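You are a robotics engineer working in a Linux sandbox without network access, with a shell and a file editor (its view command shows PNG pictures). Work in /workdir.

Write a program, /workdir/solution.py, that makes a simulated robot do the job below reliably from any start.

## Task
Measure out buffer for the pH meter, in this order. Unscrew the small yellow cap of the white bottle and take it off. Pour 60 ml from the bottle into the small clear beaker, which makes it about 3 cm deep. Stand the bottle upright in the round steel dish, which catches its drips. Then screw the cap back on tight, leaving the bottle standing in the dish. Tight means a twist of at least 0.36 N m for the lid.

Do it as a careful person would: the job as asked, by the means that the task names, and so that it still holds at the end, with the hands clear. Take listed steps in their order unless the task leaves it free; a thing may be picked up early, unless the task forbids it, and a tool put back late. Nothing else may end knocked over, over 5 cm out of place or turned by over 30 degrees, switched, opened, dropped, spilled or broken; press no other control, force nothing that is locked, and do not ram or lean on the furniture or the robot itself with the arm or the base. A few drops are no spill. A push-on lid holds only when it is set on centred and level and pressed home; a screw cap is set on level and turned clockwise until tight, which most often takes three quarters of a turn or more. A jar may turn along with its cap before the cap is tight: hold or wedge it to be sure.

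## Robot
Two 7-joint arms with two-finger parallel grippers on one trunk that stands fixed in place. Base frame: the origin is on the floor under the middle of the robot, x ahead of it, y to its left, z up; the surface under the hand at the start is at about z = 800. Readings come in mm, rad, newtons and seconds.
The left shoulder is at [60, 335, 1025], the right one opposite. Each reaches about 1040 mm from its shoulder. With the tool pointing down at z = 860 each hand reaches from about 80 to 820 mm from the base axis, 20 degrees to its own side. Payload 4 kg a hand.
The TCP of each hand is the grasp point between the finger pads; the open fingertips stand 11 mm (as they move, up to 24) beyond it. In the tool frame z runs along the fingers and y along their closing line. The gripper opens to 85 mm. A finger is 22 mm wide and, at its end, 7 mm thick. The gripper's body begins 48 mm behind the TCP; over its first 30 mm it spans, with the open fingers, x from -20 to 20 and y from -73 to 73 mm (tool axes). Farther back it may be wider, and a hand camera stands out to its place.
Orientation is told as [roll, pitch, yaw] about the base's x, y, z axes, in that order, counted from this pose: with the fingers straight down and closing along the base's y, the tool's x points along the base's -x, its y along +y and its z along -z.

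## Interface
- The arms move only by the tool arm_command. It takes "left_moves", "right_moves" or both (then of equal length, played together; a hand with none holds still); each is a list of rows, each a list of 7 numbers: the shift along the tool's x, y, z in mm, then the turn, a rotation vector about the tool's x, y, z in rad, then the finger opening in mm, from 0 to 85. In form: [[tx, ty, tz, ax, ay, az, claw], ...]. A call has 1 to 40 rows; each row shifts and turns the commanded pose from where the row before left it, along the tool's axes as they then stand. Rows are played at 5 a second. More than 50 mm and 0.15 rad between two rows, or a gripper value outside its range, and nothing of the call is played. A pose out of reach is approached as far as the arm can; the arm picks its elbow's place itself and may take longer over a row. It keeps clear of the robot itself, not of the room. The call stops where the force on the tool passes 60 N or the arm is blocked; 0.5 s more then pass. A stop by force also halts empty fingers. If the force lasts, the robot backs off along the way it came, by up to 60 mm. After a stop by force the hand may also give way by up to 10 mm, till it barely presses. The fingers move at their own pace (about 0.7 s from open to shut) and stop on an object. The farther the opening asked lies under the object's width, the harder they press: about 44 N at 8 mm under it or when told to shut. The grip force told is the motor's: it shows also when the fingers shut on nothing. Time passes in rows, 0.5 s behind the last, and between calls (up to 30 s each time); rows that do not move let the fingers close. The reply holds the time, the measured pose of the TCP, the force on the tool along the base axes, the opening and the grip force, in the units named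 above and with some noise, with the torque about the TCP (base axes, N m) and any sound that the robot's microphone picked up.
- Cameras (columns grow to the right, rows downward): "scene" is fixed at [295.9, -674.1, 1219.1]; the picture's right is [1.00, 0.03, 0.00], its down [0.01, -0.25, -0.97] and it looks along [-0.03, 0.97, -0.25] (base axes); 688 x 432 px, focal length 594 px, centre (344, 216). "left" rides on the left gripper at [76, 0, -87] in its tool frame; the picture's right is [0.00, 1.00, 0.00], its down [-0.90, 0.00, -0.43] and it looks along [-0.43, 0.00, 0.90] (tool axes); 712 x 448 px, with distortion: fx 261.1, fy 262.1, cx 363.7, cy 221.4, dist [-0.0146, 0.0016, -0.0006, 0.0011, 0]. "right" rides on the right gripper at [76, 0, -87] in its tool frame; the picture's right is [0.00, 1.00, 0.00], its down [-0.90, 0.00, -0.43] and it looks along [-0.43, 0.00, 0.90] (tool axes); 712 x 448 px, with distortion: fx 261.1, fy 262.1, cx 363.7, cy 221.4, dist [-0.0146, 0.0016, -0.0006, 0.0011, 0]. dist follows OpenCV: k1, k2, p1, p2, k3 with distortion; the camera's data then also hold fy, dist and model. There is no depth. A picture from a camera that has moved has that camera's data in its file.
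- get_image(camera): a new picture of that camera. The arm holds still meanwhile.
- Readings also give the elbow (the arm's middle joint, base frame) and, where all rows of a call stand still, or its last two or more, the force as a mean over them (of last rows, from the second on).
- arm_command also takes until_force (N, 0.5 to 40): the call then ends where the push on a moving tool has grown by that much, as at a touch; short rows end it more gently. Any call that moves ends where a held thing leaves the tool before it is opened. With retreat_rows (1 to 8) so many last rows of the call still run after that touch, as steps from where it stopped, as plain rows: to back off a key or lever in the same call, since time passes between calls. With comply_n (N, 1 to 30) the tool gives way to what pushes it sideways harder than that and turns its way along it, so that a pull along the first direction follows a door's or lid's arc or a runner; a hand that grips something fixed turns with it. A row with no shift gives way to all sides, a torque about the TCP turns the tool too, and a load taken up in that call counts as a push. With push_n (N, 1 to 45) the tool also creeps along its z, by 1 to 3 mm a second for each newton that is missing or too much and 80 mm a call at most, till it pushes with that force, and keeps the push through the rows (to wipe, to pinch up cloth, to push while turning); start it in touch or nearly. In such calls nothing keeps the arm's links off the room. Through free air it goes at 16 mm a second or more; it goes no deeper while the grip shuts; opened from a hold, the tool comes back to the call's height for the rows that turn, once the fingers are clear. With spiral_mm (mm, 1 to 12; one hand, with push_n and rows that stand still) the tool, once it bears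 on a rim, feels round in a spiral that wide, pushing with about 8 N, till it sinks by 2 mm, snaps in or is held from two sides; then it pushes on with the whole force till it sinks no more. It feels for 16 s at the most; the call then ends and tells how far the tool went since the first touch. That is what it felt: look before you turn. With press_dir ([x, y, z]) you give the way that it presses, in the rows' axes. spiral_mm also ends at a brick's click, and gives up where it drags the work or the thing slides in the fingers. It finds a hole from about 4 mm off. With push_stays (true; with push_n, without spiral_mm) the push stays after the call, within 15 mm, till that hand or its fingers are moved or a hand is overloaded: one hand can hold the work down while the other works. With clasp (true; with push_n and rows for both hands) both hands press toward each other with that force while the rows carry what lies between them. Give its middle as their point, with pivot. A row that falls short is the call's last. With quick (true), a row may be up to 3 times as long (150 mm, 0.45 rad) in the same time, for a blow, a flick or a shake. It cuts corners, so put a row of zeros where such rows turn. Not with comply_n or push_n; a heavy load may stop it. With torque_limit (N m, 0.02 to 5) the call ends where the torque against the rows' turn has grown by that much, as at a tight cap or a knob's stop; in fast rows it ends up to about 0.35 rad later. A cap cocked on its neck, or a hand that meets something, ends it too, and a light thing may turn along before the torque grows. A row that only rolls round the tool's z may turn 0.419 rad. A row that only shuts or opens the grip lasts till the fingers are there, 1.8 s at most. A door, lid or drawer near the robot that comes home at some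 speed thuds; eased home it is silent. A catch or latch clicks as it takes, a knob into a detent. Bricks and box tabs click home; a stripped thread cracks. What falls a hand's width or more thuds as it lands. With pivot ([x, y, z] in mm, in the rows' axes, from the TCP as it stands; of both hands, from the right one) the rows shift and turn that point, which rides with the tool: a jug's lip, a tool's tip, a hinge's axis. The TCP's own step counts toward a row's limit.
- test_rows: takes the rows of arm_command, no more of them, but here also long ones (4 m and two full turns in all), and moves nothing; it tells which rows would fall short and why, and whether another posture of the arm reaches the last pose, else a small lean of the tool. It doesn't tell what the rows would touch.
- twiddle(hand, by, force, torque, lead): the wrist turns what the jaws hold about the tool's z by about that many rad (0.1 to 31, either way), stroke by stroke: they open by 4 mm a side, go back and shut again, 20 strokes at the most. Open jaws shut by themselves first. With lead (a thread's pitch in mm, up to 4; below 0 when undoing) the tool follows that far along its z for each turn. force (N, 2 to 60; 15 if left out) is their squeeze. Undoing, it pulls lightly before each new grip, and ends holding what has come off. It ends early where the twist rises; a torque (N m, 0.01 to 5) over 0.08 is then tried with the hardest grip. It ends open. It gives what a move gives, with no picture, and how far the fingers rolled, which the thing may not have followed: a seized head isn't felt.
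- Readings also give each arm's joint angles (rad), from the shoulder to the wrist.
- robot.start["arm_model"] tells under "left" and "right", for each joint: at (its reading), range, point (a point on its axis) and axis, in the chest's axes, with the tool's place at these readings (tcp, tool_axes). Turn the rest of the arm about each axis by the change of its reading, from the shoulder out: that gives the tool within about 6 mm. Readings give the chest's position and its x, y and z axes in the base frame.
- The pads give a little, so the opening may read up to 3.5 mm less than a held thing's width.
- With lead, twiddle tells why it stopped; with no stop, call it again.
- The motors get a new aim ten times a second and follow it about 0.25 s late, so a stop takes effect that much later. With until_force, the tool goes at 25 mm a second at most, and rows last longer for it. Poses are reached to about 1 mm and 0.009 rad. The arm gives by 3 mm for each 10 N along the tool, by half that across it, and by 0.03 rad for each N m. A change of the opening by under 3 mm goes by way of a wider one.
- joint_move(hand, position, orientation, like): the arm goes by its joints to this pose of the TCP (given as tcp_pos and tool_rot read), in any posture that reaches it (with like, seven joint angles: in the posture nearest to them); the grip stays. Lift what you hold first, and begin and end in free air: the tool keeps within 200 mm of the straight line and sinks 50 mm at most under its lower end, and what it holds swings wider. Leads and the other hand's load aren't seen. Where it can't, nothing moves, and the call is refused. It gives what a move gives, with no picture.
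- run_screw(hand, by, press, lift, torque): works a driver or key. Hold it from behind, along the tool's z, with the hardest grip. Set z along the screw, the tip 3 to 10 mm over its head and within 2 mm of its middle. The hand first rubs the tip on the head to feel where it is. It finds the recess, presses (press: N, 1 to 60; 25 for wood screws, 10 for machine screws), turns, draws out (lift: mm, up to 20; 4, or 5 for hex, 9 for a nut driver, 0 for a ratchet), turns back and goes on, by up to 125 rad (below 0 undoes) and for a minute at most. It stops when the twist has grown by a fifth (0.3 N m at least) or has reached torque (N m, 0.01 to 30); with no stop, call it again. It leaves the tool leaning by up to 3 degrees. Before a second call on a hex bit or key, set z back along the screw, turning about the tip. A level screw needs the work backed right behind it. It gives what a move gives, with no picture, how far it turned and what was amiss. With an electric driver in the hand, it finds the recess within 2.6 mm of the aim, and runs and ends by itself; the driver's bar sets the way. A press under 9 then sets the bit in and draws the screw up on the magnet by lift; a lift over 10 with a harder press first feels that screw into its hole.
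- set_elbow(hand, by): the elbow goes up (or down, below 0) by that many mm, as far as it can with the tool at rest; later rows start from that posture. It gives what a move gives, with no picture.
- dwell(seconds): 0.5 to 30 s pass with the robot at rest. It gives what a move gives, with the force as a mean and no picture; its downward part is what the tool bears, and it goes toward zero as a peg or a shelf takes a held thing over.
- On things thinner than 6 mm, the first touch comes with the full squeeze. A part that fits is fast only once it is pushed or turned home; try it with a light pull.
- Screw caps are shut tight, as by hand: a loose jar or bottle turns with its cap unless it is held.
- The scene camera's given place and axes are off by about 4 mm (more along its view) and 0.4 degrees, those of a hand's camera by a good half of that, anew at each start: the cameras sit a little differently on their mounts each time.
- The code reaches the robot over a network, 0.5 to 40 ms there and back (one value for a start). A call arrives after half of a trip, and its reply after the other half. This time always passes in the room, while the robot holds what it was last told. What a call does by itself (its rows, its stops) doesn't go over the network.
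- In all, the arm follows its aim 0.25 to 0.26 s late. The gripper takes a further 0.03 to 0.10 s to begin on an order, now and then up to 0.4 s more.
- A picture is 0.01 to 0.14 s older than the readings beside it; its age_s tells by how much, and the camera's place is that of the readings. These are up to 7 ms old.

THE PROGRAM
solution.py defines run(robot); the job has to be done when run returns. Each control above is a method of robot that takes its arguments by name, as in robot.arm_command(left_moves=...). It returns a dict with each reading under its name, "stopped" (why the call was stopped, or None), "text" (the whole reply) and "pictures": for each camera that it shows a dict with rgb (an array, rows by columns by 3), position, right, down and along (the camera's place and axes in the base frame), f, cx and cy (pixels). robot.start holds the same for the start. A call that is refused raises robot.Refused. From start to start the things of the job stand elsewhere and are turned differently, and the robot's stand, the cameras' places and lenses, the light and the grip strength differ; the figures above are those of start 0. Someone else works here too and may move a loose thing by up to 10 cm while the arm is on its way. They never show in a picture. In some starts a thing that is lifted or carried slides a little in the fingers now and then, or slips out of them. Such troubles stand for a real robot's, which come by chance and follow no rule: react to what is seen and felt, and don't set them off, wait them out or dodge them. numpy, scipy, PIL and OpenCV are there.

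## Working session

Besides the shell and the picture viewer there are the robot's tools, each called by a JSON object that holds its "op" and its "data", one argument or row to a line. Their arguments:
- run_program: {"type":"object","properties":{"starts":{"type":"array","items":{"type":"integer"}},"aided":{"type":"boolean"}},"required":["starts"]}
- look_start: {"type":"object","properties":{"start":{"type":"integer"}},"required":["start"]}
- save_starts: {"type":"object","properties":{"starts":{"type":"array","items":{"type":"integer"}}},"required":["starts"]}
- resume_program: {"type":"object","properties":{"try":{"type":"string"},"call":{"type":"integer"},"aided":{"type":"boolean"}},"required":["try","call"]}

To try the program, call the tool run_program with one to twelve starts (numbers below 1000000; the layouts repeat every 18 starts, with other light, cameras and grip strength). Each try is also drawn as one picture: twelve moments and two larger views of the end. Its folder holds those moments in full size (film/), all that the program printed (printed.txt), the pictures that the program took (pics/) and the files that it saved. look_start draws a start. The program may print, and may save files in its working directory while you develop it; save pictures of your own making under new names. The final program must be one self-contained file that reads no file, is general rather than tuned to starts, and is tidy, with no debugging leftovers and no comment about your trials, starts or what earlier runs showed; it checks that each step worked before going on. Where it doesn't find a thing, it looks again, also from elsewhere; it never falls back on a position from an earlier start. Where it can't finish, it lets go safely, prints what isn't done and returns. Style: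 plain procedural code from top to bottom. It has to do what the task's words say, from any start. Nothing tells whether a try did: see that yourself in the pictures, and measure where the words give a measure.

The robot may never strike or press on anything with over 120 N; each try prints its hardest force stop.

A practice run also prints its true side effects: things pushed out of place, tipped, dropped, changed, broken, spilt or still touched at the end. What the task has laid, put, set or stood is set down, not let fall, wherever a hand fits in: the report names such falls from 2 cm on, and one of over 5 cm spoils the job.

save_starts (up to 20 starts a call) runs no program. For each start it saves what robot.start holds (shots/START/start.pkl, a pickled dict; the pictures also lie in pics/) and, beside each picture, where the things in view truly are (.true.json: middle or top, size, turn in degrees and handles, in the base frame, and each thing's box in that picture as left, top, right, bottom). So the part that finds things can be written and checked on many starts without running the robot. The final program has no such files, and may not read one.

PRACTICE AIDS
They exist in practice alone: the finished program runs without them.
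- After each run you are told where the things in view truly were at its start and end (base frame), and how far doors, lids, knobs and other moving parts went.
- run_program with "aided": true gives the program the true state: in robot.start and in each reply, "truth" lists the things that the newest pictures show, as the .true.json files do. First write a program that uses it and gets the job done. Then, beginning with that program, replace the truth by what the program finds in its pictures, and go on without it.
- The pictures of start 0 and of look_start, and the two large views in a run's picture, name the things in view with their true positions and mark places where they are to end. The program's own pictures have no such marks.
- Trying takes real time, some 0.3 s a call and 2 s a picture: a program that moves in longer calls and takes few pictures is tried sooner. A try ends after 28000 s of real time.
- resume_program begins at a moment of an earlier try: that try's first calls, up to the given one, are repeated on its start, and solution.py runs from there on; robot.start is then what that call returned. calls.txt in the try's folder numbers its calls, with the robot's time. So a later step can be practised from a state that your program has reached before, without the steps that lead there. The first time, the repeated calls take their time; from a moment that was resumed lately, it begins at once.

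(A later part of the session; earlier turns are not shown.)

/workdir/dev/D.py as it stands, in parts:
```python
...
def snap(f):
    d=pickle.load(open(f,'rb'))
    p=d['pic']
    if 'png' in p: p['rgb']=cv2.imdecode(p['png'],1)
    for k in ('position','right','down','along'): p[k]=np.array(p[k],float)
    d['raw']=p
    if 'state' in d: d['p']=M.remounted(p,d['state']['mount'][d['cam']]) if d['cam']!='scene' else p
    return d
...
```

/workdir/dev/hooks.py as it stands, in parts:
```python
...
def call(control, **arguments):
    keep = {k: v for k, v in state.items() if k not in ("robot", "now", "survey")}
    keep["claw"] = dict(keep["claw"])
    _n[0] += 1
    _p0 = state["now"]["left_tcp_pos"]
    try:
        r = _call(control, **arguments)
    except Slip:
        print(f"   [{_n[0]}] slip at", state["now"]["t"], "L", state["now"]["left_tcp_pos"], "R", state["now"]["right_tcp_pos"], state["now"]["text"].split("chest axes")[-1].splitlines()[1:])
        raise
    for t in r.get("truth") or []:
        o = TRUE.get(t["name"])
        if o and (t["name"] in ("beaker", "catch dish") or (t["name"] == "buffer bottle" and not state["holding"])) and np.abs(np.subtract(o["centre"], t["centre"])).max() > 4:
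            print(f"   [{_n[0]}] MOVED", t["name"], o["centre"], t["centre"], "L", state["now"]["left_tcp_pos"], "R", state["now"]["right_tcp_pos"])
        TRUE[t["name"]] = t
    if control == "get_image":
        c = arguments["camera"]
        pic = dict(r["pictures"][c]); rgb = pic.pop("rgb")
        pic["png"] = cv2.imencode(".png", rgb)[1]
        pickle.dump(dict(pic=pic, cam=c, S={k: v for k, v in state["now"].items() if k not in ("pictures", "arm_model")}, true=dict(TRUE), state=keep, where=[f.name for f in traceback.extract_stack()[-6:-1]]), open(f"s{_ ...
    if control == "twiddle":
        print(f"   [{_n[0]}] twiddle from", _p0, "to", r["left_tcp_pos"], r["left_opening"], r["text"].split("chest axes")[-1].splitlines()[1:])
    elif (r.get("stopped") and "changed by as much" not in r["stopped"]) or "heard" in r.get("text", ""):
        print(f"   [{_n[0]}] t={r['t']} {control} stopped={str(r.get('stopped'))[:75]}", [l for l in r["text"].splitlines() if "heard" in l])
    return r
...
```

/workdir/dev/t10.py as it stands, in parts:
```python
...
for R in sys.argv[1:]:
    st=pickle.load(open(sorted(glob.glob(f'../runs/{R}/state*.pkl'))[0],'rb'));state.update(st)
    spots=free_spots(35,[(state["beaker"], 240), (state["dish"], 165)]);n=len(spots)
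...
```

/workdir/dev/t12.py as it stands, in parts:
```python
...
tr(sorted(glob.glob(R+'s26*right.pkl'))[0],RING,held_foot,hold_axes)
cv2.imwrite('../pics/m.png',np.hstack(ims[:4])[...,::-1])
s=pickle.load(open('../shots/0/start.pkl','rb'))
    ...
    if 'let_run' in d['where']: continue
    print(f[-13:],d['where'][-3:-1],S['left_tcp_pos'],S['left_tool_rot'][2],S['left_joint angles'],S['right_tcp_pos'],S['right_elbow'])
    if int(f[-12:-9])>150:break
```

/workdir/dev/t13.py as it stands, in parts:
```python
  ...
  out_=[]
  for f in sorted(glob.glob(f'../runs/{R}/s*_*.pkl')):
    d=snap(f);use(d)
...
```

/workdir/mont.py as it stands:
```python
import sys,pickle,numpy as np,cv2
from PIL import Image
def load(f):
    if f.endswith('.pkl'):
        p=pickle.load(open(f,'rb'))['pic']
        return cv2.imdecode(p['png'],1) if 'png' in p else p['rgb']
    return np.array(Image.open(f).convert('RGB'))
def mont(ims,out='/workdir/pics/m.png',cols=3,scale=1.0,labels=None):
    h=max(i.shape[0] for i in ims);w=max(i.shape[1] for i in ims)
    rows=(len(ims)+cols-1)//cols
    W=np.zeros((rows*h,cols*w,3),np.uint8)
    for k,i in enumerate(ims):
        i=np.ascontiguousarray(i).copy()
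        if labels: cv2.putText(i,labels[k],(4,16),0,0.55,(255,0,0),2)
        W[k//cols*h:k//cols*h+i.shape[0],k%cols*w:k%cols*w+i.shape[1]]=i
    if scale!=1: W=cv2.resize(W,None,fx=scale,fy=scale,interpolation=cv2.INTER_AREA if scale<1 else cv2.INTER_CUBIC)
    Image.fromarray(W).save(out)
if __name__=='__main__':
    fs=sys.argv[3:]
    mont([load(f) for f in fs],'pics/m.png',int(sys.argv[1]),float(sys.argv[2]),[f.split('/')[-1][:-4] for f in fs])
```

{"op": "run_program", "data": {
  "starts": [1,3,4,6],
  "aided": true
}}

```text
start 1: the program ran to its end; ended at 226 s after 151 calls; force stops 0; side effects: none; picture: runs/011_start1/film.png
truly, at the start (base frame, mm): buffer bottle middle [485.0, 203.0, 894.0], turned 14.0 degrees; beaker middle [527.0, 15.0, 835.0], turned 44.0 degrees; catch dish middle [391.0, 467.0, 823.0], turned 81.0 degrees; lid middle [485.0, 203.0, 983.0], turned 14.0 degrees; brass eyelet middle [600.0, -80.0, 802.0], turned 90.0 degrees; shoulder pad middle [640.0, 73.0, 806.0]; brass eyelet middle [630.0, -125.0, 802.0], turned 90.0 degrees; brass eyelet middle [600.0, -170.0, 802.0], turned 90.0 degrees
truly, at the end (base frame, mm): buffer bottle middle [388.0, 468.0, 898.0], turned 16.0 degrees; beaker middle [527.0, 15.0, 835.0], turned 44.0 degrees; catch dish middle [391.0, 467.0, 823.0], turned 81.0 degrees; lid middle [388.0, 468.0, 987.0], turned -14.0 degrees; shade card middle [630.0, 460.0, 802.0], turned -90.0 degrees; shoulder pad middle [640.0, 263.0, 806.0]; calibration tile middle [620.0, 590.0, 806.0], turned 90.0 degrees; needle detector power switch middle [817.0, 343.0, 867.0], turned to -7.0 degrees (shut -7.0, open 7.0)
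truly, parts that move: hardness tester power switch turns from -7 (shut) to 7 (open) degrees: -7 at the start, -7 to -7 on the way, -7 at the end; needle detector sense dial turns from 0 (shut) to 60 (open) degrees: 0 at the start, 0 to 0 on the way, 0 at the end; eyelet press ram slides from 0 (shut) to 42 (open) mm: -0 at the start, -0 to -0 on the way, -0 at the end; needle detector power switch turns from -7 (shut) to 7 (open) degrees: -7 at the start, -7 to -7 on the way, -7 at the end; plating gauge power switch turns from -7 (shut) to 7 (open) degrees: -7 at the start, -7 to -7 on the way, -7 at the end; colour meter power switch turns from -7 (shut) to 7 (open) degrees: -7 at the start, -7 to -7 on the way, -7 at the end; colour meter read button slides from 0 (shut) to 3 (open) mm: -0 at the start, -0 to -0 on the way, -0 at the end; bag sealer seconds dial turns from 0 (shut) to 120 (open) degrees: 0 at the start, 0 to 0 on the way, 0 at the end
[0] t=0.0 survey
   [6] calibrate right True [ 2.84  1.14 -1.14 -2.89]
   [8] calibrate left True [ 1.68  0.41 -5.03 -0.18]
[8] t=23.0 grip_bottle
   [13] find_yellow buffer bottle [485.61 198.5  799.98] err [ 0.61 -4.5  -0.02]
   [15] find_yellow buffer bottle [485.47 198.82 799.97] err [ 0.47 -4.18 -0.03]
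   [25] t=44.3 held_at [ -0.3   -0.   111.19] open 79.1 tilt 0
[25] t=44.3 unscrew_cap
   [33] twiddle from [485.2, 203.1, 997.9] to [483.6, 203.3, 1005.2] 39.6 ['fingers rolled: -5.428', 'strokes: 3', 'stopped: it has come off its thread and is still held']
[34] t=76.5 lay_cap_down
   [44] free_left_hand [-0.354, 0.613, 0.677, 0.703, -0.393, 1.911, 2.046]
[44] t=99.8 pour
   [44] pouring_heading 105.00000000000001
78.0:0 79.0:0 80.0:0 81.0:0 82.0:13 82.0:22 82.4:32 82.4:40 82.4:43 82.8:48 83.2:53 83.2:60 poured 66.82582790922292
[101] t=135.1 stand_in_dish
[121] t=157.3 pick_up_cap
[134] t=168.9 set_cap_on
cap touches at [-0.09 -0.3   5.55] [-0.13  1.47 21.68]
[143] t=179.4 screw_cap_on
   [144] twiddle from [387.7, 469.2, 1005.7] to [387.7, 468.3, 1003.5] 57.9 ['fingers rolled: 4.503', 'strokes: 4', 'stopped: the twist at the wrist rose to the torque asked for']
   [147] cap_gap -1.1954812246934938
[147] t=220.3 release_bottle
Not done: the beaker holds about 67 ml instead of 60

start 3: the program ran to its end; ended at 222 s after 179 calls; force stops 0; side effects: buffer bottle/cap is still touched; picture: runs/011_start3/film.png
truly, at the start (base frame, mm): buffer bottle middle [500.0, -74.0, 894.0], turned -28.0 degrees; beaker middle [508.0, -248.0, 835.0], turned 172.0 degrees; catch dish middle [448.0, 295.0, 823.0], turned 62.0 degrees; lid middle [500.0, -74.0, 983.0], turned -28.0 degrees; brass eyelet middle [650.0, -220.0, 802.0], turned 90.0 degrees; brass eyelet middle [650.0, -130.0, 802.0], turned 90.0 degrees; brass eyelet middle [680.0, -175.0, 802.0], turned 90.0 degrees; leather tab middle [640.0, -330.0, 802.0], turned -90.0 degrees; shoulder pad middle [690.0, 213.0, 806.0]; leather tab middle [710.0, -330.0, 802.0], turned -90.0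 degrees; shoulder pad middle [690.0, 23.0, 806.0]
truly, at the end (base frame, mm): buffer bottle middle [445.0, 298.0, 898.0], turned -16.0 degrees; beaker middle [508.0, -248.0, 835.0], turned 172.0 degrees; catch dish middle [448.0, 295.0, 823.0], turned 62.0 degrees; lid middle [458.0, 489.0, 1186.0], turned -117.0 degrees; shoulder pad middle [690.0, 213.0, 806.0]; shoulder pad middle [690.0, 23.0, 806.0]; shade card middle [680.0, 410.0, 802.0], turned -90.0 degrees; calibration tile middle [670.0, 540.0, 806.0], turned 90.0 degrees
truly, parts that move: needle detector sense dial turns from 0 (shut) to 60 (open) degrees: 0 at the start, 0 to 0 on the way, 0 at the end; eyelet press ram slides from 0 (shut) to 42 (open) mm: -0 at the start, -0 to -0 on the way, -0 at the end; needle detector power switch turns from -7 (shut) to 7 (open) degrees: -7 at the start, -7 to -7 on the way, -7 at the end
[0] t=0.0 survey
   [7] calibrate right True [-0.25  2.08  3.02  0.64]
   [9] calibrate left True [ 0.44  1.26 -0.69 -2.38]
[9] t=8.6 grip_bottle
   [28] t=39.9 held_at [ -0.98  -0.   110.13] open 78.6 tilt 0
[28] t=39.9 unscrew_cap
   [35] twiddle from [499.5, -72.5, 998.2] to [497.7, -74.1, 1006.1] 39.4 ['fingers rolled: -4.904', 'strokes: 3', 'stopped: it has come off its thread and is still held']
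[36] t=70.0 lay_cap_down
   [46] free_left_hand [0.737, 0.353, -0.258, 1.075, 0.089, 1.726, 1.775]
[46] t=94.3 pour
   [46] pouring_heading 95.0
78.0:0 79.0:0 80.0:0 81.0:0 82.0:12 82.0:16 82.4:26 82.8:34 82.8:41 82.8:46 82.8:50 83.2:55 poured 62.4347374731381
[103] t=128.4 stand_in_dish
   [123] t=151.2 held_at [ -0.49  -0.   110.28] open 78.8 tilt 0
[123] t=151.2 pick_up_cap
[137] t=166.1 set_cap_on
   [141] held_cap [-1.16 -0.34 65.06] tilt 23
cap touches at [ 0.71  0.93 -7.79] [-0.57 -0.89 65.06]
Trouble: the cap does not go onto the neck
[146] t=179.4 recover
[147] t=180.7 set_cap_on
   [150] held_cap [-1.33  1.03 64.23] tilt 23
cap touches at [-0.8   0.41 -6.06] [ 0.42 -1.44 64.24]
Trouble: the cap does not go onto the neck
[152] t=188.2 recover
[153] t=189.3 set_cap_on
   [157] held_cap [-0.3   0.47 64.5 ] tilt 23
cap touches at [-0.08 -0.28 -8.21] [ 0.12 -0.65 64.49]
Trouble: the cap does not go onto the neck
[162] t=199.7 recover
[163] t=200.9 set_cap_on
   [167] held_cap [-0.38  0.57 65.97] tilt 24
cap touches at [-0.22  0.47 -6.88] [ 0.66 -0.8  65.96]
Trouble: the cap does not go onto the neck
[172] t=211.3 lay_cap_down
Trouble while letting go: the cap has left the fingers
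[174] t=214.1 release_bottle
Not done: standing the bottle in the dish and capping it

start 4: the program ran to its end; ended at 227 s after 145 calls; force stops 0; side effects: none; picture: runs/011_start4/film.png
truly, at the start (base frame, mm): buffer bottle middle [475.0, 89.0, 894.0], turned 134.0 degrees; beaker middle [304.0, -48.0, 835.0], turned -23.0 degrees; catch dish middle [323.0, 466.0, 823.0], turned 92.0 degrees; lid middle [475.0, 89.0, 983.0], turned 134.0 degrees; brass eyelet middle [600.0, -80.0, 802.0], turned 90.0 degrees; brass eyelet middle [600.0, -170.0, 802.0], turned 90.0 degrees; shoulder pad middle [640.0, 73.0, 806.0]; brass eyelet middle [630.0, -125.0, 802.0], turned 90.0 degrees; leather tab middle [590.0, -280.0, 802.0], turned -90.0 degrees
truly, at the end (base frame, mm): buffer bottle middle [325.0, 470.0, 898.0], turned 139.0 degrees; beaker middle [304.0, -48.0, 835.0], turned -23.0 degrees; catch dish middle [323.0, 466.0, 823.0], turned 92.0 degrees; lid middle [325.0, 470.0, 988.0], turned 117.0 degrees; shade card middle [630.0, 460.0, 802.0], turned -90.0 degrees; shoulder pad middle [640.0, 263.0, 806.0]; calibration tile middle [620.0, 590.0, 806.0], turned 90.0 degrees
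truly, parts that move: eyelet press ram slides from 0 (shut) to 42 (open) mm: -0 at the start, -0 to -0 on the way, -0 at the end; needle detector sense dial turns from 0 (shut) to 60 (open) degrees: 0 at the start, 0 to 0 on the way, 0 at the end; eyelet press lever turns from 0 (shut) to 70 (open) degrees: -0 at the start, -0 to -0 on the way, -0 at the end; needle detector power switch turns from -7 (shut) to 7 (open) degrees: -7 at the start, -7 to -7 on the way, -7 at the end; colour meter read button slides from 0 (shut) to 3 (open) mm: -0 at the start, -0 to -0 on the way, -0 at the end; colour meter power switch turns from -7 (shut) to 7 (open) degrees: -7 at the start, -7 to -7 on the way, -7 at the end; plating gauge power switch turns from -7 (shut) to 7 (open) degrees: -7 at the start, -7 to -7 on the way, -7 at the end
[0] t=0.0 survey
   [6] calibrate right True [ 1.06 -0.5  -3.96 -2.53]
   [8] calibrate left True [ 0.23  0.25  0.89 -1.55]
[8] t=9.0 grip_bottle
   [26] t=39.4 held_at [ -0.43   0.   108.24] open 79.1 tilt 0
[26] t=39.4 unscrew_cap
   [33] twiddle from [475.6, 88.0, 999.7] to [474.7, 90.3, 1008.7] 39.5 ['fingers rolled: -5.428', 'strokes: 3', 'stopped: it has come off its thread and is still held']
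[34] t=69.4 lay_cap_down
   [44] free_left_hand [-0.202, 0.463, 0.443, 0.916, -0.195, 1.798, 1.986]
[44] t=92.6 pour
   [44] pouring_heading 140.0
78.0:0 79.0:0 80.0:0 81.0:0 82.0:7 82.0:13 82.4:22 82.8:29 83.2:35 83.6:47 83.6:53 poured 61.29633283131691
[98] t=129.6 stand_in_dish
   [105] t=140.8 held_at [  1.27   0.   108.93] open 79.1 tilt 0
   [117] t=152.7 held_at [ -0.31   0.   110.66] open 79.0 tilt 0
[117] t=152.7 pick_up_cap
[127] t=162.2 set_cap_on
cap touches at [-0.6  -0.93 13.51] [-0.55  0.15 20.15]
   [137] t=179.9 arm_command stopped=stopped in row 3 (left hand): it sank and bears again, or is held from two  []
[137] t=179.9 screw_cap_on
   [138] twiddle from [325.0, 470.9, 1005.4] to [325.2, 470.9, 1003.0] 57.9 ['fingers rolled: 4.503', 'strokes: 4', 'stopped: the twist at the wrist rose to the torque asked for']
   [141] cap_gap -0.454645373617256
[141] t=220.7 release_bottle
Done: about 61 ml poured, and the bottle stands capped in the dish

start 6: the program ran to its end; ended at 253 s after 156 calls; force stops 0; side effects: none; picture: runs/011_start6/film.png
truly, at the start (base frame, mm): buffer bottle middle [393.0, -133.0, 894.0], turned -66.0 degrees; beaker middle [459.0, -447.0, 835.0], turned 114.0 degrees; catch dish middle [346.0, 175.0, 823.0], turned 9.0 degrees; lid middle [393.0, -133.0, 983.0], turned -66.0 degrees; shoulder pad middle [640.0, 23.0, 806.0]; brass eyelet middle [600.0, -130.0, 802.0], turned 90.0 degrees; needle detector sense dial middle [809.0, 89.0, 872.0], turned to 0.0 degrees (shut 0.0, open 60.0); shoulder pad middle [640.0, 213.0, 806.0]; tread block middle [630.0, -460.0, 806.0], turned -87.0 degrees; brass eyelet middle [630.0, -175.0, 802.0], turned 90.0 degrees; tread block middle [630.0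, -550.0, 806.0], turned -95.0 degrees; leather tab middle [590.0, -330.0, 802.0], turned -90.0 degrees; brass eyelet middle [600.0, -220.0, 802.0], turned 90.0 degrees; eyelet press ram middle [820.0, -220.0, 937.0], slid to -0.0 (shut 0.0, open 42.0); hardness tester head middle [856.0, -500.0, 1042.0], slid to 68.9 (shut 0.0, open 70.0); leather tab middle [660.0, -330.0, 802.0], turned -90.0 degrees
truly, at the end (base frame, mm): buffer bottle middle [339.0, 183.0, 898.0], turned -42.0 degrees; beaker middle [459.0, -447.0, 835.0], turned 114.0 degrees; catch dish middle [346.0, 176.0, 823.0], turned 9.0 degrees; lid middle [339.0, 183.0, 987.0], turned -127.0 degrees; shoulder pad middle [640.0, 23.0, 806.0]; shoulder pad middle [640.0, 213.0, 806.0]
truly, parts that move: needle detector sense dial turns from 0 (shut) to 60 (open) degrees: 0 at the start, 0 to 0 on the way, 0 at the end; eyelet press ram slides from 0 (shut) to 42 (open) mm: -0 at the start, -0 to -0 on the way, -0 at the end; hardness tester head slides from 0 (shut) to 70 (open) mm: 68.9 at the start, 68.9 to 68.9 on the way, 68.9 at the end; needle detector power switch turns from -7 (shut) to 7 (open) degrees: -7 at the start, -7 to -7 on the way, -7 at the end; colour meter read button slides from 0 (shut) to 3 (open) mm: -0 at the start, -0 to -0 on the way, -0 at the end; colour meter power switch turns from -7 (shut) to 7 (open) degrees: -7 at the start, -7 to -7 on the way, -7 at the end; eyelet press lever turns from 0 (shut) to 70 (open) degrees: -0 at the start, -0 to -0 on the way, -0 at the end
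[0] t=0.0 survey
   [6] calibrate right True [ 0.41  0.7  -9.27 -1.85]
   [8] calibrate left True [-3.08  3.01 -1.29 -1.01]
[8] t=21.6 grip_bottle
   [12] find_yellow buffer bottle [ 392.26 -136.12  799.98] err [-0.74 -3.12 -0.02]
   [25] t=44.1 held_at [  0.21  -0.   110.35] open 78.2 tilt 0
[25] t=44.1 unscrew_cap
   [31] twiddle from [392.1, -132.3, 997.0] to [391.9, -133.8, 1004.9] 39.2 ['fingers rolled: -4.904', 'strokes: 3', 'stopped: it has come off its thread and is still held']
[32] t=74.8 lay_cap_down
   [34] held_cap [ 0.06  0.25 13.49] tilt 1
   [36] held_cap [ 0.5   0.3  13.45] tilt 1
   [38] held_cap [ 0.43  0.23 13.25] tilt 1
   [42] free_left_hand [0.258, 0.344, 0.244, 1.079, -0.084, 1.728, 1.922]
[42] t=97.4 pour
   [42] pouring_heading 70.0
   [44] t=99.4 held_at [  2.33  -0.   111.21] open 77.7 tilt 1
   [48] t=107.8 held_at [  5.4   -0.   114.95] open 77.0 tilt 2
78.0:0 79.0:0 80.0:0 81.0:0 82.0:12 82.0:16 82.4:31 82.4:36 82.4:43 82.4:46 82.8:46 83.2:53 83.6:59 poured 63.66153810734949
[102] t=136.2 stand_in_dish
Trouble: the left hand did not get to [ 543. -377. 1160.]: it fell short
[106] t=142.0 recover
[106] t=142.0 stand_in_dish
   [112] t=150.3 held_at [  7.51  -0.   119.64] open 77.0 tilt 3
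   [128] t=169.7 held_at [ -0.12  -0.   109.7 ] open 76.8 tilt 0
[128] t=169.7 pick_up_cap
[140] t=180.9 set_cap_on
cap touches at [-0.58  0.24 13.85] [-0.94 -0.46 22.26]
[148] t=205.8 screw_cap_on
   [149] twiddle from [339.7, 183.6, 1005.7] to [339.2, 183.9, 1003.6] 58.0 ['fingers rolled: 4.224', 'strokes: 4', 'stopped: the twist at the wrist rose to the torque asked for']
   [152] cap_gap -0.9536723390843984
[152] t=246.5 release_bottle
Done: about 64 ml poured, and the bottle stands capped in the dish
```

```bash
cd /workdir/dev && cat > t14.py <<'E'
from D import *
from main import *
R='../runs/'+sys.argv[1]+'/'
a,b=int(sys.argv[2]),int(sys.argv[3])
ims=[]
for f in sorted(glob.glob(R+'s*_*.pkl')):
    n=int(f.split('/')[-1][1:4])
    if a<=n<=b:
        d=snap(f);S=d['S'];print(n,d['cam'],d['where'][-3:],S['left_tcp_pos'],S['left_tool_rot'],S['left_opening'],d['true'].get('lid'))
        im=d['p']['rgb'].copy();cv2.putText(im,str(n),(5,25),0,0.8,(255,0,0),2);ims.append(im)
while len(ims)%2: ims.append(ims[0]*0)
cv2.imwrite('../pics/m.png',np.vstack([np.hstack(ims[i:i+2]) for i in range(0,len(ims),2)])[...,::-1])
E
python3 t14.py 011_start3 128 146; sed -n 124,146p ../runs/011_start3/calls.txt | cut -c1-200
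```

```text
128 left ['g', 'pick_up_cap', 'look'] [339.3, -20.6, 1069.7] [-0.004, 0.0, 0.398] 55.8 {'name': 'lid', 'centre': [341.0, -19.0, 808.0], 'size': [40.0, 40.0, 16.0], 'yaw': -161.0, 'tilt': 0, 'foot_top_z': [800.0, 816.0]}
131 left ['g', 'pick_up_cap', 'look'] [340.7, -18.1, 920.6] [-0.003, 0.0, 0.398] 55.8 {'name': 'lid', 'centre': [341.0, -19.0, 808.0], 'size': [40.0, 40.0, 16.0], 'yaw': -161.0, 'tilt': 0, 'foot_top_z': [800.0, 816.0]}
135 left ['g', 'pick_up_cap', 'look'] [341.6, -19.4, 863.7] [-0.007, 0.0, 0.398] 55.8 {'name': 'lid', 'centre': [341.0, -19.0, 808.0], 'size': [40.0, 40.0, 16.0], 'yaw': -161.0, 'tilt': 0, 'foot_top_z': [800.0, 816.0]}
138 right ['g', 'check_hold', 'look'] [342.1, -17.1, 822.9] [-0.005, -0.002, 0.398] 39.2 {'name': 'lid', 'centre': [340.0, -18.0, 808.0], 'size': [40.0, 40.0, 16.0], 'yaw': -161.0, 'tilt': 0, 'foot_top_z': [800.0, 816.0]}
141 left ['g', 'held_cap', 'look'] [444.7, 297.8, 1037.0] [0.002, 0.002, 1.204] 39.7 {'name': 'lid', 'centre': [442.0, 300.0, 1063.0], 'size': [40.0, 40.0, 16.0], 'yaw': -117.0, 'tilt': 23, 'foot_top_z': [1047.0, 1079.0]}
124 154.7 s arm_command
125 156.4 s arm_command
126 157.2 s arm_command
127 157.9 s arm_command
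128 157.9 s get_image
129 159.3 s arm_command
130 160.0 s arm_command
131 160.0 s get_image
132 161.0 s arm_command
133 161.7 s arm_command
134 162.4 s arm_command
135 162.4 s get_image
136 164.8 s arm_command
137 166.1 s arm_command
138 166.1 s get_image
139 169.9 s arm_command
140 170.6 s arm_command
141 170.6 s get_image
142 171.7 s arm_command
143 172.4 s arm_command
144 173.2 s arm_command
145 173.9 s arm_command
146 179.4 s arm_command
```

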